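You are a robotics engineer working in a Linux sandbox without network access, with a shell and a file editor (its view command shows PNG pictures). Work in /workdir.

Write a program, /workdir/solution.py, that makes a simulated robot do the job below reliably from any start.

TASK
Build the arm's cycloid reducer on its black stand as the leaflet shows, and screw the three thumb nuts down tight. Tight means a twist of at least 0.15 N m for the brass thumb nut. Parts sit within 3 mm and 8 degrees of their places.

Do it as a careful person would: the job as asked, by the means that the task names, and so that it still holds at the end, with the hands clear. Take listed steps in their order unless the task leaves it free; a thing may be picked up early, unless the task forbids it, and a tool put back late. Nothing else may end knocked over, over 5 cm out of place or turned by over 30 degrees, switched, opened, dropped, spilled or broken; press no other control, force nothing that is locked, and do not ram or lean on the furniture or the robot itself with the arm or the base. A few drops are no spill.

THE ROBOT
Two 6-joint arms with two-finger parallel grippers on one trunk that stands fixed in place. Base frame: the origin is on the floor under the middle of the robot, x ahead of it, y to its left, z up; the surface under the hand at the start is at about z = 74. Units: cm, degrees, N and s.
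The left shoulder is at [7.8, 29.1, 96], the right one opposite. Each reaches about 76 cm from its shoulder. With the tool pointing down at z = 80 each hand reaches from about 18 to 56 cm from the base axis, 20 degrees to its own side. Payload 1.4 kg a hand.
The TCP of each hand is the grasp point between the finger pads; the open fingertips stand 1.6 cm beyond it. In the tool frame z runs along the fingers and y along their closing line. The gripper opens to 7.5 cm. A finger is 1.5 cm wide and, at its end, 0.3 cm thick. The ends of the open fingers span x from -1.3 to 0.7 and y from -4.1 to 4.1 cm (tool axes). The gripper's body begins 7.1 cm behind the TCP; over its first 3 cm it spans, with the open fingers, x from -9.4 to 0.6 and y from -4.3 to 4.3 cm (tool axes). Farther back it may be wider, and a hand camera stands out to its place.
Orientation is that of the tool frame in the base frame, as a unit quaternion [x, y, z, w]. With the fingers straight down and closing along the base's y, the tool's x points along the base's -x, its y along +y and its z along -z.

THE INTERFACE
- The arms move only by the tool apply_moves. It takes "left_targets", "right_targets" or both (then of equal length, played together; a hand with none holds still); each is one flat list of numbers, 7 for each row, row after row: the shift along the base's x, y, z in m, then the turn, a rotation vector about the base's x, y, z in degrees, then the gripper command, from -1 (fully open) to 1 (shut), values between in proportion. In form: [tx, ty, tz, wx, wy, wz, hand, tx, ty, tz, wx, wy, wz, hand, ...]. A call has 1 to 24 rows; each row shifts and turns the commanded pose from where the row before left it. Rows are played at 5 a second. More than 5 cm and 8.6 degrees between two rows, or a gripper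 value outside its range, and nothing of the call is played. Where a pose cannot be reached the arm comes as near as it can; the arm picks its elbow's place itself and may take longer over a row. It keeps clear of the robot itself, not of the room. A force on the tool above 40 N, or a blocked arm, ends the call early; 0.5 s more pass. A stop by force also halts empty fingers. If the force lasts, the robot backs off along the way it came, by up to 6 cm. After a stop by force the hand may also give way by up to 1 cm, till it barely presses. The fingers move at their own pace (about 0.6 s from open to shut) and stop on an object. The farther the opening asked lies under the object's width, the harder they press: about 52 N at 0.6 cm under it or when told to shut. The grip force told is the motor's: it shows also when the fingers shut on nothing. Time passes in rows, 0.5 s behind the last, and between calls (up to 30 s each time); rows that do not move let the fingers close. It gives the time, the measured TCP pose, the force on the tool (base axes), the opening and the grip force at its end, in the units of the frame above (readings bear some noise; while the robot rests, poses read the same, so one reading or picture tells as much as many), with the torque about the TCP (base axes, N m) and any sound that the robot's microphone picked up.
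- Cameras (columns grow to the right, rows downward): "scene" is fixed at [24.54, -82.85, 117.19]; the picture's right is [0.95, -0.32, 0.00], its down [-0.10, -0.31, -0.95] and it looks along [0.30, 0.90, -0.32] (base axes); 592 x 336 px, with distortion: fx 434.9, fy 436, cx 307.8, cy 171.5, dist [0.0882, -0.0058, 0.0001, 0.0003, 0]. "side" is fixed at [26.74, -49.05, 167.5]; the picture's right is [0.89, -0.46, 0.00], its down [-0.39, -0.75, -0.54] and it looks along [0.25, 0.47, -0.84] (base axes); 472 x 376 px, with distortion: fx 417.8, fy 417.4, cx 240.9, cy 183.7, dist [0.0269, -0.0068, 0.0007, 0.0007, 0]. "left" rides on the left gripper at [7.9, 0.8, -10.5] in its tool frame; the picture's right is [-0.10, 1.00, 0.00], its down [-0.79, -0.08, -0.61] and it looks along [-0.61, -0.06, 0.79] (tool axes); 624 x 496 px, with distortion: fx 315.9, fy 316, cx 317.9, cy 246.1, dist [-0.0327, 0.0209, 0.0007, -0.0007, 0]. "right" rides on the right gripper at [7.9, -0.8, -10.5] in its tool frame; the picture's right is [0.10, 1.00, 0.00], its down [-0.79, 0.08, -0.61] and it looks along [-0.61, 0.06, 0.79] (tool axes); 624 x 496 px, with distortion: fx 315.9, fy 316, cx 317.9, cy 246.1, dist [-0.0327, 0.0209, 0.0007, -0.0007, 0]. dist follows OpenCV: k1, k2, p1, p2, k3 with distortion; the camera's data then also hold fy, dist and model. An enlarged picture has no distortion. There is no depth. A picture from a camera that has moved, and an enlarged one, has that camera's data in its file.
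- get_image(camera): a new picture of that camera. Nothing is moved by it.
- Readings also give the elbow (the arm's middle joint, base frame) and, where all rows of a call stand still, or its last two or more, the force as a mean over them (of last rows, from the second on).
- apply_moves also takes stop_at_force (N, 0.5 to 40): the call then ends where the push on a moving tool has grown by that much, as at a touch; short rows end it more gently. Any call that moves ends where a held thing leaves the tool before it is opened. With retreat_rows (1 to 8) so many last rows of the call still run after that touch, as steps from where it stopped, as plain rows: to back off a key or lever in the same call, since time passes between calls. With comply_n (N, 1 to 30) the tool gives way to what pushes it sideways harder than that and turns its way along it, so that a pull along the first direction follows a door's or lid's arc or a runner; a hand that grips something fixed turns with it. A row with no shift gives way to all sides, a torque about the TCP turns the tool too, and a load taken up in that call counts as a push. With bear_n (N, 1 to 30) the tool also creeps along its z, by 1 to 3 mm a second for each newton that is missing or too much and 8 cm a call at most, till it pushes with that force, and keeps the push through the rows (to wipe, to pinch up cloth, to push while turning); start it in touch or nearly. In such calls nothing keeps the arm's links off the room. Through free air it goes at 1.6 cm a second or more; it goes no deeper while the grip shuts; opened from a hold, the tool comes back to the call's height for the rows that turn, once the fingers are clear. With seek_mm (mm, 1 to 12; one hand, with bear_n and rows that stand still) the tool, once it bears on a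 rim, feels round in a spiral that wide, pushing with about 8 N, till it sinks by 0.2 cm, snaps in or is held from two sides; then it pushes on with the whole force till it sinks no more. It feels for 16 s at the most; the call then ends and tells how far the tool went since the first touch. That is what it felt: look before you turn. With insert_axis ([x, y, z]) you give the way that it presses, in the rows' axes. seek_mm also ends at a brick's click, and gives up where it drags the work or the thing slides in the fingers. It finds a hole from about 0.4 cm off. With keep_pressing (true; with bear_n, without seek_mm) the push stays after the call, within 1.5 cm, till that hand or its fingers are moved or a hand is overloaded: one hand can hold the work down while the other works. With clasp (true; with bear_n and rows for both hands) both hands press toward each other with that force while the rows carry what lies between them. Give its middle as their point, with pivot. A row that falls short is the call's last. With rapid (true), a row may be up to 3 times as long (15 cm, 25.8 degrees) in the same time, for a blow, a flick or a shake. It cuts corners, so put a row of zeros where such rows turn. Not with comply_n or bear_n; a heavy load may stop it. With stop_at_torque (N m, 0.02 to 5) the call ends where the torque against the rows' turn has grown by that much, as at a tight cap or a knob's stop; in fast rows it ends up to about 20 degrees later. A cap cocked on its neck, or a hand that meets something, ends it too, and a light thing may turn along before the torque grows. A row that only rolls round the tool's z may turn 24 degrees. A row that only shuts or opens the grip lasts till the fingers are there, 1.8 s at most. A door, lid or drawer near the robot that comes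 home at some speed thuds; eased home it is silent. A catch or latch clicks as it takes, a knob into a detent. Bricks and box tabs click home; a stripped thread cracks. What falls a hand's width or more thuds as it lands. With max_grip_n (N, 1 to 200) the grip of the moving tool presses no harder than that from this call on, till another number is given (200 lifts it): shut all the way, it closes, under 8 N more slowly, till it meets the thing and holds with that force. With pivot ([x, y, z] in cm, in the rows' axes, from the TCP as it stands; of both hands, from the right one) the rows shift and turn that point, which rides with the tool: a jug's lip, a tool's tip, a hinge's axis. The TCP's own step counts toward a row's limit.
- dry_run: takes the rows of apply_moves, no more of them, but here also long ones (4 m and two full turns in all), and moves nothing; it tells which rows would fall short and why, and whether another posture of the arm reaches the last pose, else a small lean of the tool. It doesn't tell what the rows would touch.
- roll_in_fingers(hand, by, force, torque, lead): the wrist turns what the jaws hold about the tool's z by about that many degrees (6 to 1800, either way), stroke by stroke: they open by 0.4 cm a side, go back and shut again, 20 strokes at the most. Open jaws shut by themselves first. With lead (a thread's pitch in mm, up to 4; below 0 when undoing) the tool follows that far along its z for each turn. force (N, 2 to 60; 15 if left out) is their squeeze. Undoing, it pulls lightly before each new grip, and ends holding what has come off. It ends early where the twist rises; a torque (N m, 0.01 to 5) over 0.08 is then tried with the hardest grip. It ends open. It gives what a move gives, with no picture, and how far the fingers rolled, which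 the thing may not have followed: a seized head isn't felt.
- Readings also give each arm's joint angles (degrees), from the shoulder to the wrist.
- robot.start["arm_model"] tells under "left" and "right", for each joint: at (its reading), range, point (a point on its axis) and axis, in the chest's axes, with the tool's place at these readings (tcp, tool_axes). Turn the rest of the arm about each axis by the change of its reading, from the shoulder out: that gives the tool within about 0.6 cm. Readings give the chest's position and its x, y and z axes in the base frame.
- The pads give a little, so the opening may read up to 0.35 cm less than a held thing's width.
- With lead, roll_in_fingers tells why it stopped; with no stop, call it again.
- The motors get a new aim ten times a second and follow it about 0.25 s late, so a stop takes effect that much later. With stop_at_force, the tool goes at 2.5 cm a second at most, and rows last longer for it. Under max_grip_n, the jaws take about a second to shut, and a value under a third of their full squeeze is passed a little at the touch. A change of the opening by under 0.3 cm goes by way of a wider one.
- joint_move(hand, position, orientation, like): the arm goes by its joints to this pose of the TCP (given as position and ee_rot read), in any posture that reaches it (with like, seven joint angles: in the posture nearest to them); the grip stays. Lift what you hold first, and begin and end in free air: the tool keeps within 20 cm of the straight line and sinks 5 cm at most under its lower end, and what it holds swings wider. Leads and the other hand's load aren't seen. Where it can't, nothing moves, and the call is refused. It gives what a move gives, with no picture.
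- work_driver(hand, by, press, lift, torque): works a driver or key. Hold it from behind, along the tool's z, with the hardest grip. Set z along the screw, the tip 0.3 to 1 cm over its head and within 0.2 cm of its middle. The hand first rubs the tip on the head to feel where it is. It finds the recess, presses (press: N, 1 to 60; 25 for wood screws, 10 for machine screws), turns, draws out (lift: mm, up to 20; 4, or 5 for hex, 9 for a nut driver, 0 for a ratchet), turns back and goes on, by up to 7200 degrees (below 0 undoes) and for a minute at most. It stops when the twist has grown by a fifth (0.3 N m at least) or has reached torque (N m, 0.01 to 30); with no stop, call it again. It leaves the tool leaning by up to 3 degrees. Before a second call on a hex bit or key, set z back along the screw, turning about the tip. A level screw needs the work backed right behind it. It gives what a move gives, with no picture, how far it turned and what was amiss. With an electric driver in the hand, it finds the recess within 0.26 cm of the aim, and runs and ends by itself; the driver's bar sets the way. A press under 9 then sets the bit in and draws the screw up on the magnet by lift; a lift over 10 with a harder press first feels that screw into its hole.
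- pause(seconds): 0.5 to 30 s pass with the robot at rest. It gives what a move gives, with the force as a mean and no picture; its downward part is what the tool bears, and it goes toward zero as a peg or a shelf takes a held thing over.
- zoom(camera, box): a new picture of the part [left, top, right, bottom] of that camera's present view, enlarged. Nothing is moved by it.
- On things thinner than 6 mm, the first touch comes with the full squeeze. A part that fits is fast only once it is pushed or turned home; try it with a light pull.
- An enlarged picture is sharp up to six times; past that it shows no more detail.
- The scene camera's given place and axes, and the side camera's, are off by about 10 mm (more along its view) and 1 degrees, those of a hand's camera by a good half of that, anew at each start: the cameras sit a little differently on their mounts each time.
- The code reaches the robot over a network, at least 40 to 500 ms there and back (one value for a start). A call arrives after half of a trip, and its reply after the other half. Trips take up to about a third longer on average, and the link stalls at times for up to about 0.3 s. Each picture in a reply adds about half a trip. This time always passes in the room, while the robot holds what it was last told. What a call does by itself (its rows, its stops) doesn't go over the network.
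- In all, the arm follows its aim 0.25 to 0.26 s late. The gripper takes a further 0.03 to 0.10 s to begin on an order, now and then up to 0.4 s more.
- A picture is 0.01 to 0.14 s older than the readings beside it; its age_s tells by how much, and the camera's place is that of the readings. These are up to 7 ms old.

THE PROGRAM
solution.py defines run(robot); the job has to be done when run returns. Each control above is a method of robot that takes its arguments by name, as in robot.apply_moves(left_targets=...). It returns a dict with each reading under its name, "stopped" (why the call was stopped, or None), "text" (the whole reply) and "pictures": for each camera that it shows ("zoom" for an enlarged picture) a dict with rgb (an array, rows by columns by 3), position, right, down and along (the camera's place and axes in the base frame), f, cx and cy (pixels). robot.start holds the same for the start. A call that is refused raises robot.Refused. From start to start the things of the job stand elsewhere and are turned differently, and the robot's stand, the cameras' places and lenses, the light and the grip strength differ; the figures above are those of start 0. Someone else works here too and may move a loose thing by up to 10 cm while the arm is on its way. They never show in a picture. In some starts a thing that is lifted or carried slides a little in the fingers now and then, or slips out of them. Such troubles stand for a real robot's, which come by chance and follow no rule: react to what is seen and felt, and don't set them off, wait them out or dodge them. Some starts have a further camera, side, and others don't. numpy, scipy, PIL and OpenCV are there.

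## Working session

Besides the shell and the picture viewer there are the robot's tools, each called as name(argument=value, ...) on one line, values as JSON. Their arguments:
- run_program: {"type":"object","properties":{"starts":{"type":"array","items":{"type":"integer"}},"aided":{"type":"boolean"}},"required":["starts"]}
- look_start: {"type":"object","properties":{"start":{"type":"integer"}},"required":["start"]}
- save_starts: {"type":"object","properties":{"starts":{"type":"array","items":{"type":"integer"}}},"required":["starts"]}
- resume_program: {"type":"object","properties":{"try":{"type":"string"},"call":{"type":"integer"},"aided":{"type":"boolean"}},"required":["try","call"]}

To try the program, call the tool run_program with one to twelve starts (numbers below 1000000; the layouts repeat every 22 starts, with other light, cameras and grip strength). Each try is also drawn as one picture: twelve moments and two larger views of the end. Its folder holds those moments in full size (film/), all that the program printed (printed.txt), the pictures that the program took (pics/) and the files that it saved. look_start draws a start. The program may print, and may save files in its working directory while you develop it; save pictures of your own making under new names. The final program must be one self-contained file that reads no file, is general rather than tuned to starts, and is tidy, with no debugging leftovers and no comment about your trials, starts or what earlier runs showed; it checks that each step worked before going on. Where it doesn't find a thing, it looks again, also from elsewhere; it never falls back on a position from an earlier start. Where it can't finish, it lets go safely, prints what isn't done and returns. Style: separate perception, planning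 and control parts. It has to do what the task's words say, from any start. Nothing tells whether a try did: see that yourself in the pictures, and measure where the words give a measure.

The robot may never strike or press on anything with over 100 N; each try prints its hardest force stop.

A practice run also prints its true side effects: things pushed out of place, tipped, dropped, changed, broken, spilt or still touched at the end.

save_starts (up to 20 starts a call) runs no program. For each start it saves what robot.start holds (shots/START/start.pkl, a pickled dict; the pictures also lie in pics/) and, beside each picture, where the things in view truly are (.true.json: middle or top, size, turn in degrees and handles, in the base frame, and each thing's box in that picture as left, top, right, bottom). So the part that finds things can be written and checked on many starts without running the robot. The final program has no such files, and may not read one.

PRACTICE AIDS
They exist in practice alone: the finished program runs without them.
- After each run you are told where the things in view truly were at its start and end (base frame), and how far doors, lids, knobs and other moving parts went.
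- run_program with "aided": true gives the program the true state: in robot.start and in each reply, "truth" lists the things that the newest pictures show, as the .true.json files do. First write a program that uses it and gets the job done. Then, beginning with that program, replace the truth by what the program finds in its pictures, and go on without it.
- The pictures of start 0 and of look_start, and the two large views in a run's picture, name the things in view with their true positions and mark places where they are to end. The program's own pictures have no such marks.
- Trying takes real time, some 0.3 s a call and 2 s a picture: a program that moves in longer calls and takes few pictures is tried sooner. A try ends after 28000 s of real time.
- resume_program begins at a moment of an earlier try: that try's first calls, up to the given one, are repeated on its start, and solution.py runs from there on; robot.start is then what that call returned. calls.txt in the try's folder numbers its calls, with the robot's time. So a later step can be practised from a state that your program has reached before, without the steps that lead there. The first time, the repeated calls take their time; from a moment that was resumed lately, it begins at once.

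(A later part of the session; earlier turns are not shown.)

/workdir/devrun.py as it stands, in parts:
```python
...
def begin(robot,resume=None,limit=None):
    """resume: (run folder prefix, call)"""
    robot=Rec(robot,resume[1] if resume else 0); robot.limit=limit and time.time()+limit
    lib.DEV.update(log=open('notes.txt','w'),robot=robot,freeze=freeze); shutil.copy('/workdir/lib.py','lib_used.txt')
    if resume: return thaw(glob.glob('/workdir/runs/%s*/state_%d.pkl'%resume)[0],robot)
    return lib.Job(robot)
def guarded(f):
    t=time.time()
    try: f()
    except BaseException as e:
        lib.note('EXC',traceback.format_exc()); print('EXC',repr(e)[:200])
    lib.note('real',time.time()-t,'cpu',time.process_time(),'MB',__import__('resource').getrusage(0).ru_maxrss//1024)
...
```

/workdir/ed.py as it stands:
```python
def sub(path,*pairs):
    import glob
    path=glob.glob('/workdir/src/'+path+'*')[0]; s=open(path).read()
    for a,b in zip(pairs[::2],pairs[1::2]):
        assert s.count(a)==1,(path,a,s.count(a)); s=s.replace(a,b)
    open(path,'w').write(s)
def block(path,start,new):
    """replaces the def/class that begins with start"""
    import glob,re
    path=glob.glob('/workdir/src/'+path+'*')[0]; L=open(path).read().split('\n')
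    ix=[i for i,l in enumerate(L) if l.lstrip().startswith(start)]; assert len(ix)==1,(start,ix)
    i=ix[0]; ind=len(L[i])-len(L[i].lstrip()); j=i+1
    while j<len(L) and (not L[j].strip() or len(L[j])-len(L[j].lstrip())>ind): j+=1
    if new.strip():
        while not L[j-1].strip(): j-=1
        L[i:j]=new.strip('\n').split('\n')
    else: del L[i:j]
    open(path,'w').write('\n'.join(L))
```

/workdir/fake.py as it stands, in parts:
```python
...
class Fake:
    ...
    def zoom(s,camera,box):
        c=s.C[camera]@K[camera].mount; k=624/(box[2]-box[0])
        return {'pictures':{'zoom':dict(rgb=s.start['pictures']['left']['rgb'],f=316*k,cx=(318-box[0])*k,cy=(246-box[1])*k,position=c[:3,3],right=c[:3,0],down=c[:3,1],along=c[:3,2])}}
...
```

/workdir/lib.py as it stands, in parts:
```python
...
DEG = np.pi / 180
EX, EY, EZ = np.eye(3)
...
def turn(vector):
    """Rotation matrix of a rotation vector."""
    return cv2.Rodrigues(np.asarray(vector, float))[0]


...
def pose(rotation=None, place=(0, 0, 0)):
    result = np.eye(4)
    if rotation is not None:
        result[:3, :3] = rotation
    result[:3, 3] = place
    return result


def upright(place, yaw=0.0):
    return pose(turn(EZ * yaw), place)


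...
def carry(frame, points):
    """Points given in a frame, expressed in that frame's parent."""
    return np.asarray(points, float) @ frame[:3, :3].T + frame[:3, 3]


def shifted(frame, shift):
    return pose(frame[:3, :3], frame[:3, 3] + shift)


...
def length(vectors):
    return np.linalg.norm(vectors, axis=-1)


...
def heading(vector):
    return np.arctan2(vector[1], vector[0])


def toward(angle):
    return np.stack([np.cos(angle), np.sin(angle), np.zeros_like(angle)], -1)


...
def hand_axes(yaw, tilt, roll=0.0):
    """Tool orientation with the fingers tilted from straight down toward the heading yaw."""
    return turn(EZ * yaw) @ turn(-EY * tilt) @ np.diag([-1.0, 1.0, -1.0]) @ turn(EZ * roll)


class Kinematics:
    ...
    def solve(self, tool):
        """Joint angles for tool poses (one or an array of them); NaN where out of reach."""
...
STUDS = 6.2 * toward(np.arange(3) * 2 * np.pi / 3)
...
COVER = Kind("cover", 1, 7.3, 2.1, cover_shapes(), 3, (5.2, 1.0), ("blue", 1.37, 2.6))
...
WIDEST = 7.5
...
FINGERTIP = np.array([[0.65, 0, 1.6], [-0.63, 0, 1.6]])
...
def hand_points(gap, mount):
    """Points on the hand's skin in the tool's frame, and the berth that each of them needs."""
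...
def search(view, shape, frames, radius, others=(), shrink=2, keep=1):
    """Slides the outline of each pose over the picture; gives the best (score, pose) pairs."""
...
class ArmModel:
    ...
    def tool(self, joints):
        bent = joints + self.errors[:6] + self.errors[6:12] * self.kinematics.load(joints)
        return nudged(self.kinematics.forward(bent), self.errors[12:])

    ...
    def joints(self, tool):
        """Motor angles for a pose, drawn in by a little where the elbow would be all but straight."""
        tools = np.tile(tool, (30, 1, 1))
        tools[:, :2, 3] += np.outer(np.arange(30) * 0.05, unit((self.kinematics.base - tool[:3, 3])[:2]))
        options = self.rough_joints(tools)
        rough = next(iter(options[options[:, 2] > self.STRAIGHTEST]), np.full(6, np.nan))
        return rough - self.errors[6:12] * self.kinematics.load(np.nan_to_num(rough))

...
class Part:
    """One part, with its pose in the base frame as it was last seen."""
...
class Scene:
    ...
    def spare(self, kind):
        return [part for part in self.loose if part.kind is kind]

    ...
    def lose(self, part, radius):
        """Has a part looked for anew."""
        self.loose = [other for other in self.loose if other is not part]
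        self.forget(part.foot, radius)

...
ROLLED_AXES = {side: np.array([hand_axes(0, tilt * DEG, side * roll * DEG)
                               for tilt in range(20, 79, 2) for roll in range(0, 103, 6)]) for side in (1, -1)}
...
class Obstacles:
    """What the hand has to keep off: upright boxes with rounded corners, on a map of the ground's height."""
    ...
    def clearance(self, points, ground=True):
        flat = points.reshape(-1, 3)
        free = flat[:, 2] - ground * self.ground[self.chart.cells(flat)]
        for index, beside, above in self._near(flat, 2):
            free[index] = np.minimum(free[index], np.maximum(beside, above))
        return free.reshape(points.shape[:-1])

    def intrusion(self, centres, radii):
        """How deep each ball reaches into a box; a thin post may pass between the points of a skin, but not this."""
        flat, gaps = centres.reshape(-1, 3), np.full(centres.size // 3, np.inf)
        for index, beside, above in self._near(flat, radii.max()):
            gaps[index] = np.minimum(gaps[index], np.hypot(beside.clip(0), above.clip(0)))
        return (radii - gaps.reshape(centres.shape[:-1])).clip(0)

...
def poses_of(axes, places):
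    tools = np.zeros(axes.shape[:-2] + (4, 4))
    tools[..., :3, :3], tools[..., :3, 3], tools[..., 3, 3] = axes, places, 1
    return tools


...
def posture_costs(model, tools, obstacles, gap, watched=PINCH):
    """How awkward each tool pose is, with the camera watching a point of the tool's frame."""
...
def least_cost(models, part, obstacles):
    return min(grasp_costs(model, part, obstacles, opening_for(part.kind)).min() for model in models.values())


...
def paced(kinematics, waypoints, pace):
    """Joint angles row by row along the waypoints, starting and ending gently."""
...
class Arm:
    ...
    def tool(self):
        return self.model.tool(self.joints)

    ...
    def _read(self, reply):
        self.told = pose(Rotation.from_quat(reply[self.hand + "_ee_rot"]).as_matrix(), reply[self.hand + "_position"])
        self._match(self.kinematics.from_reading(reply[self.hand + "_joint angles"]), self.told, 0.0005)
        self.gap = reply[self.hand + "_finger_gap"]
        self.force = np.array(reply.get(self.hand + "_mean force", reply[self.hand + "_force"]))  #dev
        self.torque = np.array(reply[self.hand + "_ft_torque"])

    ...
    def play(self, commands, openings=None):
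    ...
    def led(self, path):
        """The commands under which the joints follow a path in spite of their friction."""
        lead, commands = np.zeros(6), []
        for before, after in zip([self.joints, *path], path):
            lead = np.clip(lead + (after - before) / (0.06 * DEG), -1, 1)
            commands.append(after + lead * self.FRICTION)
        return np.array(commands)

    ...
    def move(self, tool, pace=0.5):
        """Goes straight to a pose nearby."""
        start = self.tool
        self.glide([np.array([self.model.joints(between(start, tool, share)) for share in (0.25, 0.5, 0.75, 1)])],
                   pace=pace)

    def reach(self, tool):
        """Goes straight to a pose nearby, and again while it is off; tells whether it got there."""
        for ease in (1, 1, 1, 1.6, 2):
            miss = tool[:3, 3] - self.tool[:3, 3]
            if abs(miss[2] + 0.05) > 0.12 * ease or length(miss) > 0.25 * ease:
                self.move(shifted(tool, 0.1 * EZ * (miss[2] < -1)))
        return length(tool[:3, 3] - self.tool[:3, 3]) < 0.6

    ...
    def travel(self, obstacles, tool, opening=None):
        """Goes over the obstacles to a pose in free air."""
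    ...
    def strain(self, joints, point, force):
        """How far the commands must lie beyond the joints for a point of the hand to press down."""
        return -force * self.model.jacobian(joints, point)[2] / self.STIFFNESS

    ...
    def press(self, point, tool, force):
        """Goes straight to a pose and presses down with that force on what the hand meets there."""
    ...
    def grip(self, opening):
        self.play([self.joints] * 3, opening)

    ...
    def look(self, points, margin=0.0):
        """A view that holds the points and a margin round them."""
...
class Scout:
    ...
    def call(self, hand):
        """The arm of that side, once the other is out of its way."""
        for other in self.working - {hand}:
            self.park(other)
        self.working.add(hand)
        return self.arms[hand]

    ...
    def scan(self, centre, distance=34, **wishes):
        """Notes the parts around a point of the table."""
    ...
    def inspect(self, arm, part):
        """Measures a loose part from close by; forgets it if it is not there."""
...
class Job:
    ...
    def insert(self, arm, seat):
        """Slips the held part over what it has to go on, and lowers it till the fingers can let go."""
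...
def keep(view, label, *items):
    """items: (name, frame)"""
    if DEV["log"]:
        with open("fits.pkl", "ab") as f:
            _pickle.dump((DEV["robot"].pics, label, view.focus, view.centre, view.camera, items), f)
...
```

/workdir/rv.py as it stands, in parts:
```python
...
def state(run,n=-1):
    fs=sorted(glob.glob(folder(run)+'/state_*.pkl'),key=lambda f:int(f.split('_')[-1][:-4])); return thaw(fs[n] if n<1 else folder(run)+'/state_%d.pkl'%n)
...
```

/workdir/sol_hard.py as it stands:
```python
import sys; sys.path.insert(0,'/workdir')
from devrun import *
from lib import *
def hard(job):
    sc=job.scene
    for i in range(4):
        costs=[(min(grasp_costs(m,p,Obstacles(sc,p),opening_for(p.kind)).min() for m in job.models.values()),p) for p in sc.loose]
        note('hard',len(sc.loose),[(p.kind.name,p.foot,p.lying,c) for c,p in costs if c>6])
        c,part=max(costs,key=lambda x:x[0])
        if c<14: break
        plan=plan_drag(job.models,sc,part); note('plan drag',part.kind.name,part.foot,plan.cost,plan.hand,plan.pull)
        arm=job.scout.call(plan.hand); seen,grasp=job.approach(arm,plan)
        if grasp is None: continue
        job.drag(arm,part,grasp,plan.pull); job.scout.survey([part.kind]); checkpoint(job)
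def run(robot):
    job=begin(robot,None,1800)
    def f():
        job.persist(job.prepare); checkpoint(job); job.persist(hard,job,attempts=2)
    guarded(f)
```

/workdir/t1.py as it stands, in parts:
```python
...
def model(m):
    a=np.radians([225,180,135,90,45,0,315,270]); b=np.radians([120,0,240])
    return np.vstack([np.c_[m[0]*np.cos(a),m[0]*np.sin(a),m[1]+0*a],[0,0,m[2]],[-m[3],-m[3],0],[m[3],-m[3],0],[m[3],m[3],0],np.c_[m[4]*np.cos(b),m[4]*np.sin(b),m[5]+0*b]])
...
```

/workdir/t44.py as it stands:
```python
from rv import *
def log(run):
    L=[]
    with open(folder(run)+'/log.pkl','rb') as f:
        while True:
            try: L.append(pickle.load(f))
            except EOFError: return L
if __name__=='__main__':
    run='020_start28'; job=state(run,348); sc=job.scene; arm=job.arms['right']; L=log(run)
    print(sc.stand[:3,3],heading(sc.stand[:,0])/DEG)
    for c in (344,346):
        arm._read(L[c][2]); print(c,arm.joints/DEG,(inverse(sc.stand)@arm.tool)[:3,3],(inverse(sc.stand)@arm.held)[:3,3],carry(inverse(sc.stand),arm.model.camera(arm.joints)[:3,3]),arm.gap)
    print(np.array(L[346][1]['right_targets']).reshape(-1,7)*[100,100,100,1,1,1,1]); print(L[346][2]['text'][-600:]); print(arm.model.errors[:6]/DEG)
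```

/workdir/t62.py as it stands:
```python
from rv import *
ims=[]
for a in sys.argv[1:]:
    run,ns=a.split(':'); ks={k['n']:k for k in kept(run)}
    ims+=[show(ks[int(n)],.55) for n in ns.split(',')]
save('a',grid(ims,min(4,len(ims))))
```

View /workdir/v/a.png

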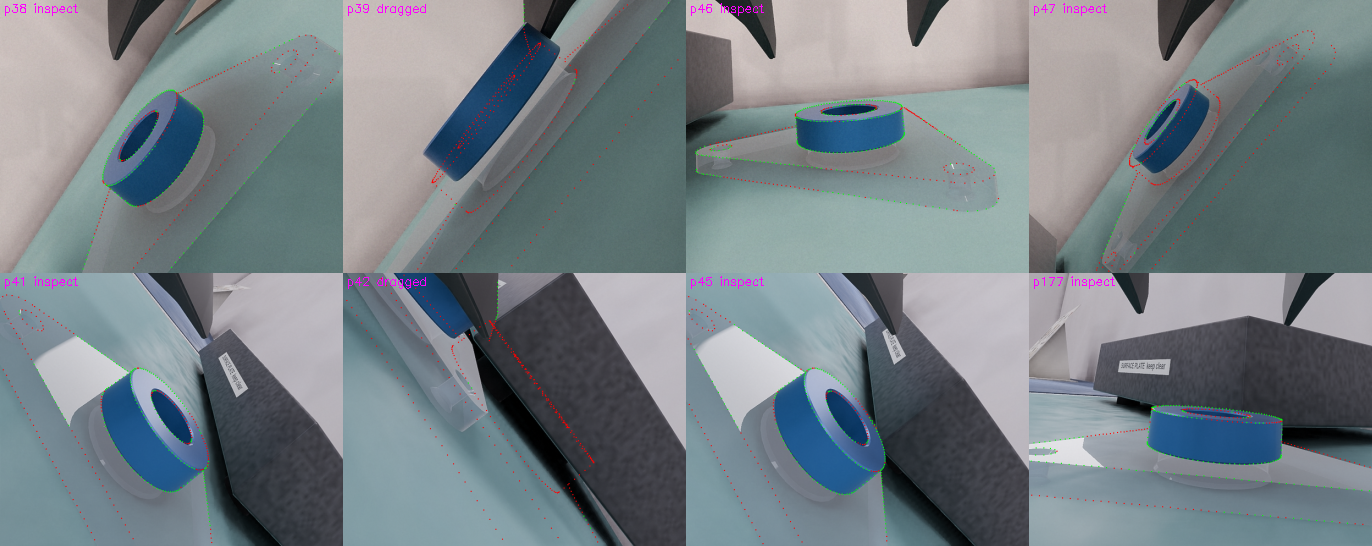

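```bash
cd /workdir; grep checkpoint runs/031_start94/notes.txt | head -2; grep checkpoint runs/031_start41/notes.txt | head -3; grep -l 'drag' src_0*/* sol_*.py e?.py 2>/dev/null; grep -n -i 'drag' src_020/*.py | cut -c1-170 | head; cat > solution.py <<'EOF'
import sys; sys.path.insert(0,'/workdir')
from devrun import *
from lib import *
def truth(job):
    r=job.robot.zoom(camera='scene',box=[0,0,592,336]); return [(t['centre'],t.get('turn')) for t in r.get('truth',[]) if 'cover' in t['name']]
def run(robot):
    job=begin(robot,('031_start94',CALL))
    def f():
        sc=job.scene; part=sc.spare(COVER)[0]; arm=job.scout.call('right'); print(truth(job))
        for r,force in ((4.6,3),(4.6,8),(6.2,4)):
            out=toward(heading(part.foot-arm.kinematics.base)); axes=hand_axes(heading(out),50*DEG)
            def tool_for(p):
                c=min(carry(p.frame,STUDS*r/6.2+.8*EZ),key=lambda q:q@out); return pose(axes,c-axes@FINGERTIP[0]),c
            arm.travel(Obstacles(sc),shifted(tool_for(part)[0],4*EZ),WIDEST)
            seen=job.scout.inspect(arm,part); tool,c=tool_for(seen)
            arm.grip(0); arm.reach(shifted(tool,.7*EZ)); arm.press(c,tool,force)
            print('down',(arm.tool-tool)[:3,3].round(2),arm.force,arm.joints/DEG); keep(arm.look(c,4),'down',('cover',seen.frame),('fingers0',arm.tool))
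            path=paced(arm.kinematics,np.array([arm.joints]+[arm.model.joints(shifted(tool,-out*d)) for d in np.linspace(.5,4,8)]),.15)
            arm.play(arm.led(path)+[arm.strain(j,carry(arm.model.tool(j),FINGERTIP[0]),force) for j in path])
            print('drawn',(arm.tool-tool)[:3,3].round(2),arm.force); keep(arm.look(c-4*out,4),'drawn',('fingers0',arm.tool))
            arm.move(shifted(arm.tool,3*EZ)); print(r,force,truth(job))
            sc.lose(part,5); job.scout.scan(part.foot); part=sc.spare(COVER)[0]
    guarded(f)
EOF
C=$(grep -m1 checkpoint runs/031_start94/notes.txt | cut -d' ' -f1 | tr -d c); sed -i "s/CALL/$C/" solution.py; echo $C
```

```text
c89 p40 t180 checkpoint
c103 p42 t226 checkpoint
c86 p37 t221 checkpoint
c97 p39 t258 checkpoint
c119 p46 t332 checkpoint
src_020/60_job.py
src_029/60_job.py
src_031/60_job.py
sol_hard.py
e2.py
e3.py
src_020/60_job.py:121:        keep(arm.look(part.centre, 4), "dragged", ("fingers7.5", arm.tool))  #dev
src_020/60_job.py:124:        keep(arm.look(part.centre + push, 4), "dragged", ("fingers7.5", arm.tool))  #dev
89
```

```bash
cd /workdir; grep -n -i 'drag' e2.py e3.py sol_hard.py | cut -c1-200 | head
```

```text
e2.py:10:# drag
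e2.py:11:sub('40','''def resting_spot(''','''def plan_drag(models, scene, part):
e2.py:66:                self.drag(arm, plan.part, grasp, plan.pull)
e2.py:88:    def drag(self, arm, part, tool, pull):
e2.py:165:    if easiest > 15 and part.kind.face[0] > 1 and plan_drag(models, scene, part).cost + 5 < easiest:
e2.py:166:        return plan_drag(models, scene, part)
e3.py:2:block('40','def plan_drag','''
e3.py:3:def plan_drag(models, scene, part):
e3.py:32:''','''    if easiest > 15 and part.kind.face[0] > 1 and plan_drag(models, scene, part).cost + 5 < easiest:
e3.py:33:        return plan_drag(models, scene, part)
```

resume_program(try="031_start94", call=89, aided=true)

```text
start 94: the program ran to its end; ended at 181 s after 1 calls; force stops 0; side effects: none; picture: runs/032_start94/film.png
truly, at the start (base frame, cm): eccentric cam middle [65.1, 6.3, 74.5], turned 31.0 degrees; small red bearing middle [48.5, 11.2, 74.5], turned 58.0 degrees; lobed disc middle [33.9, -9.8, 74.5], turned -6.0 degrees; bronze roller middle [40.7, -42.8, 74.9], turned -70.0 degrees; bronze roller middle [58.5, -35.6, 74.9], turned 66.0 degrees; bronze roller middle [35.7, -18.1, 74.6], turned 49.0 degrees; bronze roller middle [27.0, -21.9, 74.9], turned -101.0 degrees; bronze roller middle [35.3, -37.9, 74.9], turned -157.0 degrees; bronze roller middle [56.4, -28.2, 74.9], turned 30.0 degrees; bronze roller middle [39.1, -57.1, 74.9], turned -66.0 degrees; bronze roller middle [42.5, -48.1, 74.9], turned -144.0 degrees; output flange middle [63.9, -8.4, 76.1], turned 61.0 degrees; large black bearing middle [45.0, 2.2, 74.5], turned -111.0 degrees; reducer cover middle [77.4, -19.1, 75.0], turned -75.0 degrees; white spacer middle [35.6, -27.3, 74.9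], turned 49.0 degrees; white spacer middle [17.2, -47.7, 74.9], turned -84.0 degrees
truly, at the end (base frame, cm): eccentric cam middle [65.1, 6.3, 74.5], turned 31.0 degrees; small red bearing middle [48.5, 11.2, 74.5], turned 58.0 degrees; lobed disc middle [33.9, -9.8, 74.5], turned -6.0 degrees; bronze roller middle [40.7, -42.8, 74.9], turned -70.0 degrees; bronze roller middle [58.5, -35.6, 74.9], turned 66.0 degrees; bronze roller middle [35.7, -18.1, 74.6], turned 49.0 degrees; bronze roller middle [27.0, -21.9, 74.9], turned -101.0 degrees; bronze roller middle [35.3, -37.9, 74.9], turned -157.0 degrees; bronze roller middle [56.4, -28.2, 74.9], turned 30.0 degrees; output flange middle [63.9, -8.4, 76.1], turned 61.0 degrees; large black bearing middle [45.0, 2.2, 74.5], turned -111.0 degrees; reducer cover middle [77.4, -19.1, 75.0], turned -75.0 degrees; white spacer middle [35.6, -27.3, 74.9], turned 49.0 degrees; white spacer middle [17.2, -47.7, 74.9], turned -84.0 degrees; white spacer middle [39.0, -34.4, 74.9], turned -43.0 degrees; brass thumb nut middle [59.7, -16.0, 74.7], turned -169.0 degrees
[([77.4, -19.1, 75.0], None)]
EXC Setback('a pose is out of reach')
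```

```bash
cd /workdir; cat > t68.py <<'EOF'
from rv import *
for run,call,hand in (('031_start94',89,'right'),('031_start41',86,'left'),('029_start50',0,'right')):
    job=state(run,call); sc=job.scene; m=job.arms[hand].model; part=sc.spare(COVER)[0]; ob=Obstacles(sc,part)
    out=toward(heading(part.foot-m.kinematics.base)); print(run,'r',round(length((part.foot-m.kinematics.base)[:2]),1),'corners',(carry(part.frame,STUDS)-part.foot)@out)
    for side in (1,-1):
      for lim in (0,24,48,102):
        row=[]
        for near in (0,2,3,4,5,6,8):
            ax=turn(EZ*heading(out))@ROLLED_AXES[side]; rolls=np.tile(np.arange(0,103,6),30); tl=np.repeat(np.arange(20,79,2),18)
            corner=FINGERTIP[0]-side*.15*EY
            c=posture_costs(m,poses_of(ax,part.foot+.8*EZ-near*out-ax@corner),ob,0,corner)+1000*(rolls>lim)
            row.append('%d:%.1f(t%d r%d)'%(near,c.min(),tl[c.argmin()],rolls[c.argmin()]))
        if side==1: print(lim,' '.join(row))
    print('pick',[(d,round(least_cost({hand:m},Part(COVER,shifted(part.frame,-d*out)),ob),1)) for d in (0,2,3,4,5,6,8,10,12)])
EOF
python t68.py
```

```text
031_start94 r 73.3 corners [ 6.165 -3.687 -2.461]
0 0:85.3(t62 r0) 2:4.8(t56 r0) 3:3.1(t54 r0) 4:23.8(t52 r0) 5:53.4(t48 r0) 6:84.0(t46 r0) 8:74.2(t40 r0)
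24 0:70.2(t62 r24) 2:2.6(t56 r24) 3:0.5(t56 r24) 4:0.4(t54 r24) 5:17.1(t48 r24) 6:42.3(t44 r24) 8:59.9(t40 r24)
48 0:29.8(t62 r42) 2:0.7(t58 r42) 3:0.4(t58 r42) 4:0.2(t56 r30) 5:0.2(t58 r36) 6:0.2(t54 r42) 8:0.3(t44 r48)
102 0:1.0(t66 r66) 2:0.7(t60 r60) 3:0.4(t58 r42) 4:0.2(t56 r30) 5:0.2(t58 r36) 6:0.2(t54 r42) 8:0.3(t44 r48)
pick [(0, np.float64(55.9)), (2, np.float64(3.6)), (3, np.float64(2.2)), (4, np.float64(2.1)), (5, np.float64(2.0)), (6, np.float64(1.7)), (8, np.float64(1.2)), (10, np.float64(1.2)), (12, np.float64(0.9))]
031_start41 r 72.6 corners [ 5.726 -0.79  -4.924]
0 0:56.8(t60 r0) 2:14.9(t56 r0) 3:0.2(t56 r0) 4:0.0(t56 r0) 5:0.0(t56 r0) 6:0.0(t54 r0) 8:0.0(t48 r0)
24 0:23.9(t60 r24) 2:0.4(t58 r24) 3:0.2(t58 r24) 4:0.0(t56 r0) 5:0.0(t56 r0) 6:0.0(t54 r0) 8:0.0(t48 r0)
48 0:0.7(t64 r48) 2:0.3(t62 r42) 3:0.2(t58 r24) 4:0.0(t56 r0) 5:0.0(t56 r0) 6:0.0(t54 r0) 8:0.0(t48 r0)
102 0:0.6(t68 r54) 2:0.3(t62 r42) 3:0.2(t58 r24) 4:0.0(t56 r0) 5:0.0(t56 r0) 6:0.0(t54 r0) 8:0.0(t48 r0)
pick [(0, np.float64(30.7)), (2, np.float64(2.4)), (3, np.float64(1.7)), (4, np.float64(1.5)), (5, np.float64(1.3)), (6, np.float64(1.2)), (8, np.float64(0.9)), (10, np.float64(0.6)), (12, np.float64(0.4))]
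029_start50 r 73.4 corners [ 6.175 -3.648 -2.494]
0 0:85.9(t62 r0) 2:5.9(t56 r0) 3:8.8(t54 r0) 4:8.8(t52 r0) 5:38.7(t48 r0) 6:67.7(t46 r0) 8:84.4(t40 r0)
24 0:78.6(t62 r24) 2:2.4(t56 r24) 3:0.5(t56 r24) 4:0.6(t52 r24) 5:9.4(t48 r24) 6:34.8(t44 r24) 8:63.4(t38 r24)
48 0:20.0(t62 r48) 2:0.7(t58 r42) 3:0.4(t60 r48) 4:0.2(t56 r30) 5:0.2(t54 r30) 6:0.2(t54 r42) 8:0.3(t44 r48)
102 0:1.1(t66 r72) 2:0.7(t58 r42) 3:0.4(t60 r48) 4:0.2(t56 r30) 5:0.2(t54 r30) 6:0.2(t54 r42) 8:0.3(t44 r48)
pick [(0, np.float64(56.3)), (2, np.float64(2.9)), (3, np.float64(2.3)), (4, np.float64(1.8)), (5, np.float64(2.4)), (6, np.float64(1.7)), (8, np.float64(1.2)), (10, np.float64(1.2)), (12, np.float64(0.9))]
```

```bash
cd /workdir; python - <<'EOF'
s=open('solution.py').read()
s=s.replace("axes=hand_axes(heading(out),50*DEG)","axes=hand_axes(heading(out),58*DEG,42*DEG)").replace("shifted(tool_for(part)[0],4*EZ)","shifted(tool_for(part)[0],3*EZ)").replace("((4.6,3),(4.6,8),(6.2,4))","((3.5,3),(3.5,8),(6.2,4))")
s=s.replace("key=lambda q:q@out); return","key=lambda q:q@out) if r>4 else p.frame[:3,3]+.8*EZ-r*out; return")
open('solution.py','w').write(s)
EOF
```

```text
(no output)
```

resume_program(try="031_start94", call=89, aided=true)

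```text
start 94: the program ran to its end; ended at 197 s after 12 calls; force stops 1, the hardest at 58 N; side effects: none; picture: runs/033_start94/film.png
truly, at the start (base frame, cm): eccentric cam middle [65.1, 6.3, 74.5], turned 31.0 degrees; small red bearing middle [48.5, 11.2, 74.5], turned 58.0 degrees; lobed disc middle [33.9, -9.8, 74.5], turned -6.0 degrees; bronze roller middle [40.7, -42.8, 74.9], turned -70.0 degrees; bronze roller middle [58.5, -35.6, 74.9], turned 66.0 degrees; bronze roller middle [35.7, -18.1, 74.6], turned 49.0 degrees; bronze roller middle [27.0, -21.9, 74.9], turned -101.0 degrees; bronze roller middle [35.3, -37.9, 74.9], turned -157.0 degrees; bronze roller middle [56.4, -28.2, 74.9], turned 30.0 degrees; bronze roller middle [39.1, -57.1, 74.9], turned -66.0 degrees; bronze roller middle [42.5, -48.1, 74.9], turned -144.0 degrees; output flange middle [63.9, -8.4, 76.1], turned 61.0 degrees; large black bearing middle [45.0, 2.2, 74.5], turned -111.0 degrees; reducer cover middle [77.4, -19.1, 75.0], turned -75.0 degrees; white spacer middle [35.6, -27.3, 74.9], turned 49.0 degrees; white spacer middle [17.2, -47.7, 74.9], turned -84.0 degrees
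truly, at the end (base frame, cm): eccentric cam middle [65.1, 6.3, 74.5], turned 31.0 degrees; small red bearing middle [48.5, 11.2, 74.5], turned 58.0 degrees; lobed disc middle [33.9, -9.8, 74.5], turned -6.0 degrees; bronze roller middle [40.7, -42.8, 74.9], turned -70.0 degrees; bronze roller middle [58.5, -35.6, 74.9], turned 66.0 degrees; bronze roller middle [35.7, -18.1, 74.6], turned 49.0 degrees; bronze roller middle [27.0, -21.9, 74.9], turned -101.0 degrees; bronze roller middle [35.3, -37.9, 74.9], turned -157.0 degrees; bronze roller middle [56.4, -28.2, 74.9], turned 30.0 degrees; bronze roller middle [39.1, -57.1, 74.9], turned -66.0 degrees; bronze roller middle [42.5, -48.1, 74.9], turned -144.0 degrees; output flange middle [63.9, -8.4, 76.1], turned 61.0 degrees; large black bearing middle [45.0, 2.2, 74.5], turned -111.0 degrees; reducer cover middle [77.4, -19.1, 75.0], turned -75.0 degrees; white spacer middle [17.2, -47.7, 74.9], turned -84.0 degrees; brass thumb nut middle [59.7, -16.0, 74.7], turned -169.0 degrees
[([77.4, -19.1, 75.0], None)]
down [-0.01  0.   -0.06] [-2.  -0.2  4.5] [  4.621  76.15  -36.428  -2.426   3.102  38.522]
drawn [-3.68 -0.95 -0.24] [ 6.5  0.9 -1.2]
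3.5 3 [([77.4, -19.1, 75.0], None)]
EXC Setback('stopped in row 8 (right hand): the force on the tool passed its limit at 58 N (the readings are from after the stop); the commanded pose is now the measured one')
```

```bash
cd /workdir; cut -c1-200 runs/033_start94/notes.txt | grep -E '^c|force|position' | tail -22; python t62.py 033_start94:2,3,4; sed -n 10,30p e2.py | cut -c1-150; sed -n 88,104p e2.py | cut -c1-150
```

```text
c91 p1 t185   glide right 19 miss (-0.056 -0.027 0.335 -0.658 0.306 0.171) (-0.025 -0.034 -0.017) F (-6.7 -0.4 1.2)
c92 p2 t185 inspect cover 0.705 0 (78.203 -16.678 74.043) (-0.621 0.047)
c94 p2 t188   glide right 4 miss (-0.027 0.137 -0.191 -0.042 -0.002 0.222) (-0.062 0.012 -0.001) F (-7 0.3 2.7)
c95 p2 t189   press 3 miss (-0.005 0.005 -0.065) F (-2 -0.2 4.5) lag (-0.149 2.284 0.104 1.485 -0.306 -0.204)
c99 p4 t194   glide right 4 miss (-0.126 -1.161 0.039 0.403 0.516 0.036) (-0.209 -0.031 -1.136) F (13.2 1.9 -9.1)
c100 p5 t194 face right 8.345 (78.203 -16.678 74)
c101 p5 t197 STOPPED time: 197.0
left_position: [25.55, 55.48, 99.17]
left_force: [0.5, 0.7, 1.2]
left_grip_force: 0.2
right_position: [69.32, -22.82, 76.78]
right_force: [2.0, 0.5, -1.3]
right_grip_force: 0.1
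chest position: [-0.01, -0.01, 96.01]
chest axes: [[1.0, 0.0, -0.0001], [0.0, 1.0, 0.0], [0.0001, 0.0, 1.0]]
stopped in row 8 (right hand): the force on the tool passed its limit at 58 N (the readings are from after the stop); the commanded pose is now the measured one
c101 p5 t197 EXC Traceback (most recent call last):
lib.Setback: stopped in row 8 (right hand): the force on the tool passed its limit at 58 N (the readings are from after the stop); the commanded pose is now the measured one
c101 p5 t197 real 27.378 cpu 1.079 MB 136
# drag
sub('40','''def resting_spot(''','''def plan_drag(models, scene, part):
    """For a ring too far to pinch: cost, hand, the pose that sets shut fingertips in its bore, and the way to pull."""
    kind, obstacles, options = part.kind, Obstacles(scene, part), []
    tips = box_corners((-0.63, -0.3, 1.6), (0.65, 0.3, 1.6))
    rim = part.foot + kind.radius * toward(YAWS) + 0.5 * EZ
    for (hand, model), swing in itertools.product(models.items(), np.arange(-40, 41, 20) * DEG):
        bearing = heading(part.foot - model.kinematics.base)
        pull = -5 * toward(bearing + swing)
        axes = np.array([hand_axes(bearing + yaw * DEG, tilt * DEG, roll * DEG)
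                         for yaw in (-15, 0, 15) for tilt in range(30, 61, 3) for roll in range(-90, 91, 15)])
        places = part.foot + (kind.face[0] - 0.7) * unit(pull) - axes @ tips.mean(0)
        places[:, 2] = part.foot[2] + kind.height - 0.25 - (axes[:, 2] @ tips.T).min(1)
        tools = poses_of(axes, places)
        costs = sum(posture_costs(model, upright(share * pull) @ tools, obstacles, 0) for share in (0, 0.5, 1))
        costs += swing ** 2 + 20 * (obstacles.clearance(np.linspace(rim, rim + pull, 8)) < 0.3).any(1).mean()
        options.append((costs.min(), hand, tools[costs.argmin()], pull))
    return min(options, key=lambda option: option[0])


def resting_spot(''')
    def drag(self, arm, part, tool, pull):
        """Draws a ring nearer with the shut fingertips in its bore."""
        arm.reach(shifted(tool, 0.7 * EZ))
        arm.move(shifted(tool, -0.3 * EZ))
        arm.move(shifted(tool, pull - 0.3 * EZ), pace=0.15)
        arm.move(shifted(tool, 0.9 * pull + 3.5 * EZ))
        part.frame = shifted(part.frame, 0.9 * pull)
        self.scout.inspect(arm, part)

    def pick(self, arm, part, seen, grasp):
        self.take(arm, seen, grasp)
        self.scene.loose.remove(part)
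        arm.move(shifted(arm.tool, 2.5 * EZ))
        self.scout.inspect_load(arm)
''')
block('60','def enter','''
    def enter(self, arm, seat):
```

View /workdir/v/a.png

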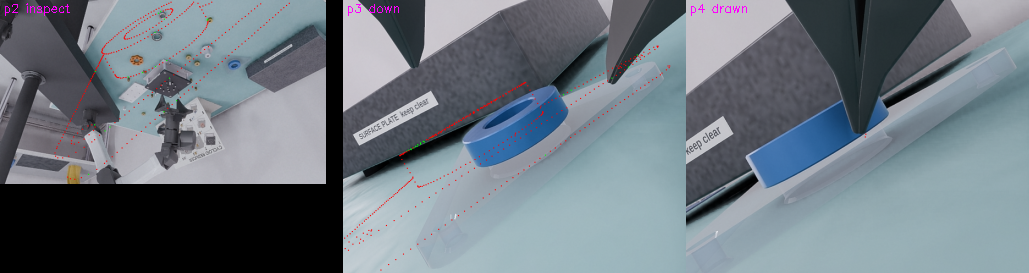

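```bash
cd /workdir; cat t61.py; grep -B7 -m1 STOPPED runs/031_start26/notes.txt | cut -c1-200; cat > t69.py <<'EOF'
from rv import *
from t44 import log
def trace(run,hand,call,st,off=0):
    job=state(*st); sc=job.scene; arm=job.arms[hand]; L=log(run); ob=Obstacles(sc); print('stand',sc.stand[:3,3],heading(sc.stand[:,0])/DEG)
    i=call-off; j=i-1
    while hand+'_position' not in L[j][2]: j-=1
    arm._read(L[j][2]); T=arm.told.copy(); rows=np.array(L[i][1][hand+'_targets']).reshape(-1,7); pts,b=hand_points(arm.gap,arm.model.mount)
    for n,r in enumerate(np.vstack([np.zeros(7),rows])[:13]):
        T=pose(turn(r[3:6]*DEG)@T[:3,:3],T[:3,3]+100*r[:3]); q=arm.kinematics.solve(T); t=arm.model.tool(q); c=ob.clearance(carry(t,pts))
        print(n,(q/DEG).round(0),t[:3,3].round(1),'clear',c.min().round(1),pts[c.argmin()].round(1),'bulk',ob.intrusion(carry(t,HAND_BULK[:,:3]),HAND_BULK[:,3]).max().round(1))
if __name__=='__main__': trace('033_start94','right',101,('031_start94',89),89)
EOF
python t69.py
```

```text
from rv import *
from t44 import log
run,hand=sys.argv[1:3]; L=log(run)
cs=sorted(int(f.split('_')[-1][:-4]) for f in glob.glob(folder(run)+'/state_*.pkl'))
for c in map(int,sys.argv[3:]):
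    job=state(run,max(x for x in cs if x<=c)); sc=job.scene; m=job.arms[hand].model; K=m.kinematics
    ob=Obstacles(sc,*sc.loose)
    r=L[c][2]; j=K.from_reading(r[hand+'_joint angles']); T=m.tool(j)
    print(c,(j/DEG).round(1),'tool',T[:3,3].round(1),'stand',sc.stand[:2,3].round(1),round(heading(sc.stand[:,0])/DEG),r[hand+'_force'])
    P,b=hand_points(r[hand+'_finger_gap'],m.mount); S=carry(T,P); cl=ob.clearance(S); i=np.argsort(cl)[:3]
    print('  ',[(P[k].round(1).tolist(),carry(inverse(sc.stand),S[k]).round(1).tolist(),float(cl[k].round(2))) for k in i])
    it=ob.intrusion(carry(T,HAND_BULK[:,:3]),HAND_BULK[:,3]+2)-2; print('   bulk',HAND_BULK[it.argmax()].round(1),it.max().round(2))
c420 p149 t814 sank (-0.035 0.032 -0.228)
c421 p149 t817   jiggle 1.500 0.130 went (0.091 -0.013 -0.448) F (-4.1 2.2 0.8)
c422 p150 t817   sight 0.646 0 (-0.087 0 -0.032 0.001 0 0.002) held 0.752 (-0.008 0.027 -0.092) (-0.068 -0.205 -0.018)
c422 p150 t817 sunk 0.608 (0.078 -0.046) F (-4.1 2.2 0.8)
c423 p150 t819   press 3 miss (0.055 -0.131 0.674) F (3.3 -1.5 5.9) lag (-0.078 0.939 1.42 -0.2 0.154 0.7)
c424 p150 t822   jiggle 2 0.150 went (0.066 0.03 -0.017) F (0.2 -0.2 3.5)
c425 p150 t826   jiggle 3 0.280 went (0.044 0.098 -0.022) F (3.1 -2.8 5.1)
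c426 p150 t828 STOPPED time: 828.8
stand [ 47.543 -21.194  80.198] -42.8618965858686
0 [  4.  64. -14. -12.   3.  38.] [ 69.8 -19.   77.8] clear -0.7 [  8.7  -1.9 -13.2] bulk 0.0
1 [  4.  63. -15. -11.   2.  38.] [ 69.9 -19.   78.1] clear -0.6 [  8.7  -1.9 -13.2] bulk 0.0
2 [  4.  60. -14.  -7.   2.  38.] [ 69.6 -19.1  80.7] clear -0.1 [  9.9  -2.  -12.3] bulk 0.0
3 [  4.  58. -14.  -6.   2.  38.] [ 69.6 -19.1  81.8] clear 0.8 [  9.2  -2.  -11.3] bulk 0.0
4 [  5.  57. -17.  -3.   2.  36.] [ 70.  -18.8  83.4] clear 7.9 [ 0.7 -0.3  1.6] bulk 0.0
5 [  5.  60. -20.   3.   1.  31.] [ 69.3 -18.8  81.2] clear 0.8 [  8.5  -1.9 -10.4] bulk 0.0
6 [  6.  57. -22.   8.   1.  26.] [ 68.9 -18.8  83.1] clear 3.0 [  9.9  -2.  -12.3] bulk 0.0
7 [  6.  54. -24.  17.   0.  20.] [ 67.8 -18.9  85.7] clear 10.1 [ 0.7 -0.3  1.6] bulk 0.0
8 [  7.  51. -26.  25.   0.  15.] [ 66.4 -19.1  88.4] clear 12.7 [ 0.7 -0.3  1.6] bulk 0.0
9 [  7.  48. -29.  34.  -0.  10.] [ 64.6 -19.4  91.2] clear 15.5 [ 0.7 -0.3  1.6] bulk 0.0
10 [  8.  44. -31.  42.  -1.   5.] [ 62.5 -19.7  94. ] clear 18.3 [ 0.7 -0.3  1.6] bulk 0.0
11 [  8.  41. -33.  50.  -1.  -0.] [ 60.2 -20.2  96.8] clear 21.1 [ 0.7 -0.3  1.6] bulk 0.0
12 [  8.  40. -33.  53.  -1.  -2.] [ 59.2 -20.4  97.9] clear 22.2 [0.7 0.3 1.6] bulk 0.0
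```

```bash
cd /workdir; cat > solution.py <<'EOF'
import sys; sys.path.insert(0,'/workdir')
from devrun import *
from lib import *
def run(robot):
    job=begin(robot,('031_start94',89))
    def f():
        sc=job.scene; part=sc.spare(COVER)[0]; arm=job.scout.call('right'); m=arm.model
        for slant,force,dist in ((0,5,2.5),(50,4,5),(50,1.5,4),(0,5,3)):
            b=heading(part.foot-arm.kinematics.base); way=-toward(b+slant*DEG)*dist; ob=Obstacles(sc,part); opts=[]
            for side in (1,-1):
              for swing in (0,-12,12,-24,24):
                corner=FINGERTIP[0]-side*.2*EY; ax=turn(EZ*(b+swing*DEG))@ROLLED_AXES[side]
                T=poses_of(ax,part.top-.45*EZ-.2*toward(b)-ax@corner)
                c=np.max([posture_costs(m,upright(s*way)@T,ob,0,corner) for s in (0,.5,1)],0)+4*(1+ax[:,2,2]); opts.append((c.min(),side,swing,T[c.argmin()],c.argmin()))
            c,side,swing,tool,i=min(opts,key=lambda o:o[0]); print('plan',round(c,1),side,swing,'tilt',20+i//18*2,'roll',i%18*6)
            if c>12: continue
            before=part.foot; arm.travel(Obstacles(sc),shifted(tool,3*EZ),WIDEST)
            seen=job.scout.inspect(arm,part); tool=shifted(tool,seen.foot-before); tip=carry(tool,FINGERTIP[0])
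            arm.grip(0); arm.reach(shifted(tool,.7*EZ)); arm.press(tip,tool,force)
            print('down',(arm.tool-tool)[:3,3].round(2),arm.force,(arm.joints/DEG).round()); keep(arm.look(tip,4),'down',('cover',seen.frame),('fingers0',arm.tool))
            path=paced(arm.kinematics,np.array([arm.joints]+[m.joints(shifted(tool,way*d)) for d in np.linspace(.1,1,8)]),.15)
            arm.play(arm.led(path)+[arm.strain(j,carry(m.tool(j),FINGERTIP[0]),force) for j in path])
            print('drawn',(arm.tool-tool)[:3,3].round(2),'of',way,arm.force); keep(arm.look(tip+way,4),'drawn',('fingers0',arm.tool))
            arm.move(shifted(arm.tool,3.5*EZ)); arm.grip(WIDEST)
            sc.lose(part,5); job.scout.scan(part.foot); part=sc.spare(COVER)[0]; print(slant,force,'moved',part.foot-seen.foot)
    guarded(f)
EOF
```

```text
(no output)
```

resume_program(try="031_start94", call=89)

```text
start 94: the program ran to its end; ended at 266 s after 54 calls; force stops 0; side effects: none; picture: runs/034_start94/film.png
truly, at the start (base frame, cm): eccentric cam middle [65.1, 6.3, 74.5], turned 31.0 degrees; small red bearing middle [48.5, 11.2, 74.5], turned 58.0 degrees; lobed disc middle [33.9, -9.8, 74.5], turned -6.0 degrees; bronze roller middle [40.7, -42.8, 74.9], turned -70.0 degrees; bronze roller middle [58.5, -35.6, 74.9], turned 66.0 degrees; bronze roller middle [35.7, -18.1, 74.6], turned 49.0 degrees; bronze roller middle [27.0, -21.9, 74.9], turned -101.0 degrees; bronze roller middle [35.3, -37.9, 74.9], turned -157.0 degrees; bronze roller middle [56.4, -28.2, 74.9], turned 30.0 degrees; bronze roller middle [39.1, -57.1, 74.9], turned -66.0 degrees; bronze roller middle [42.5, -48.1, 74.9], turned -144.0 degrees; output flange middle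 [63.9, -8.4, 76.1], turned 61.0 degrees; large black bearing middle [45.0, 2.2, 74.5], turned -111.0 degrees; reducer cover middle [77.4, -19.1, 75.0], turned -75.0 degrees; white spacer middle [35.6, -27.3, 74.9], turned 49.0 degrees; white spacer middle [17.2, -47.7, 74.9], turned -84.0 degrees
truly, at the end (base frame, cm): eccentric cam middle [65.1, 6.3, 74.5], turned 31.0 degrees; small red bearing middle [48.5, 11.2, 74.5], turned 58.0 degrees; lobed disc middle [33.9, -9.8, 74.5], turned -6.0 degrees; bronze roller middle [40.7, -42.8, 74.9], turned -70.0 degrees; bronze roller middle [58.5, -35.6, 74.9], turned 66.0 degrees; bronze roller middle [35.7, -18.1, 74.6], turned 49.0 degrees; bronze roller middle [27.0, -21.9, 74.9], turned -101.0 degrees; bronze roller middle [35.3, -37.9, 74.9], turned -157.0 degrees; bronze roller middle [56.4, -28.2, 74.9], turned 30.0 degrees; bronze roller middle [39.1, -57.1, 74.9], turned -66.0 degrees; bronze roller middle [42.5, -48.1, 74.9], turned -144.0 degrees; output flange middle [63.9, -8.4, 76.1], turned 61.0 degrees; large black bearing middle [45.0, 2.2, 74.5], turned -111.0 degrees; reducer cover middle [70.2, -23.2, 75.0], turned -68.0 degrees; white spacer middle [17.2, -47.7, 74.9], turned -84.0 degrees; brass thumb nut middle [59.7, -16.0, 74.7], turned -169.0 degrees
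plan 3.0 -1 12 tilt 66 roll 42
down [-0.09  0.21 -0.27] [-3.7 -1.6  5.9] [  8.  82. -44.  -8.  12. -48.]
drawn [-2.3  -0.62 -0.17] of [-2.456 -0.469 -0.   ] [6.7 1.6 0.3]
0 5 moved [-1.937 -0.474 -0.027]
plan 2.5 -1 0 tilt 62 roll 36
down [-0.11 -0.17 -0.46] [-7.8 -1.7  6.1] [ 11.  79. -41.  -4.  -3. -36.]
drawn [-2.48 -3.16 -0.28] of [-2.463 -4.351 -0.   ] [6.3 2.3 0.7]
50 4 moved [-1.702 -2.311 -0.06 ]
plan 2.0 -1 0 tilt 56 roll 30
down [-0.22 -0.13 -0.4 ] [-3.3 -0.2  2.9] [  9.  73. -35.   2.  -2. -30.]
drawn [-1.95 -2.72  0.05] of [-2.049 -3.435 -0.   ] [ 5.2  1.9 -1.6]
50 1.5 moved [-1.095 -1.566 -0.005]
plan 1.7 -1 0 tilt 52 roll 30
down [-0.33  0.02 -0.58] [-2.8 -0.7  6.1] [  8.  71. -34.   6.  -2. -30.]
drawn [-2.7  -0.32 -0.45] of [-2.971 -0.418 -0.   ] [6.9 0.4 1.1]
0 5 moved [-2.035 -0.526 -0.021]
```

```bash
cd /workdir; cat > t70.py <<'EOF'
import glob,re,sys
for d in sorted(sum((glob.glob('runs/%s_*'%p) for p in sys.argv[1:]),[])):
    L=open(d+'/notes.txt').read().split('\n'); out=[]
    for i,l in enumerate(L):
        m=re.search(r' plan (?!slide)(.*?) \[\[(\w+) ([\d.]+|inf) (\w+)',l); s=re.search(r' plan slide (.*?) \(.*?\) ([\d.]+|inf) ([\d.]+) (left|right) .* (True|False)',l)
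        if (m and float(m[3])>9) or s:
            nxt=[x for x in L[i+1:i+40]]; j=next((k for k,x in enumerate(nxt) if ' plan ' in x),40); seg=nxt[:j]
            sb=[x.split('SETBACK ')[1][4:22] for x in seg if 'SETBACK' in x]; done=any('gripped' in x or 'sweep' in x for x in seg)
            if sb or done: out.append(('%s %.0f'%(m[1].split()[-1],float(m[3])) if m else '%s-%s %.0f>%.0f'%('rake' if s[5]=='True' else 'push',s[1].split()[-1],float(s[2]),float(s[3])))+(' !'+sb[0] if sb else ''))
    print(d[5:],'; '.join(out)[:330])
EOF
python t70.py 029 031
```

```text
029_start24 
029_start25 
029_start30 flange 18; push-nut 16>1
029_start34 roller 10
029_start36 cover 14 !ped in row 10 (lef; push-cover 51>32 !hand is held up as; push-cover 53>33 !hand is held up as; push-cover 51>35 !cover is not where; push-cover 49>36 !cover is not where; push-cover 51>37 !se is out of reach; push-cover 52>44 !cover is not where; push-cover 47>40 !se is out of reach
029_start42 roller 83 !bronze roller is n; roller 85 !bronze roller is n; roller 87 !bronze roller is n; roller 87 !bronze roller is n; roller 89 !bronze roller is n; roller 91 !bronze roller is n; roller 92 !bronze roller is n; roller 92 !bronze roller is n
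029_start50 push-cover 54>33; push-cover 55>7 !cover is not where; push-cover 59>9 !hand is held up as; push-cover 55>10 !hand is held up as; push-cover 53>11 !hand is held up as; push-cover 51>12 !cover is not where; push-cover 51>13 !hand is held up as; push-cover 52>15 !hand is held up as; push-cover 51>16 !cover is not where; push-cover
029_start53 spacer 15; push-disc 82>19; spacer inf; spacer inf
029_start54 push-bearing 17>3; cam 15
029_start59 roller 9
029_start62 push-nut 83>8; nut 18 !fingers do not get; push-nut 15>5
029_start65 rake-nut 92>9; rake-roller 27>16 !bronze roller is n; rake-roller 28>16 !bronze roller is n; flange 9 !output flange is n; roller 9 !ped in row 11 (rig; roller 16 !bronze roller does; flange 47; flange 45
031_start26 
031_start38 
031_start41 push-cover 29>4; cover 10 !fingers missed the; push-cover 20>5 !cover is not where; cover inf !cover cannot be ta; cover inf !cover cannot be ta; cover inf !cover cannot be ta; cover inf !cover cannot be ta; cover inf !cover cannot be ta; cover 200 !fingers do not get; cover inf !cover cannot be ta; cover inf !cover cannot be ta
031_start46 flange 16
031_start47 
031_start55 nut 9
031_start57 roller 13
031_start61 
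031_start73 
031_start80 cover 25
031_start86 
031_start94 push-cover 54>6; push-cover 84>31 !se is out of reach; cover 144 !fingers do not get; cover 149 !fingers do not get; cover 149 !fingers do not get; cover 150 !fingers do not get; cover 152 !fingers do not get; cover 154 !fingers do not get; cover 153 !fingers do not get; cover 171 !fingers do not get
```

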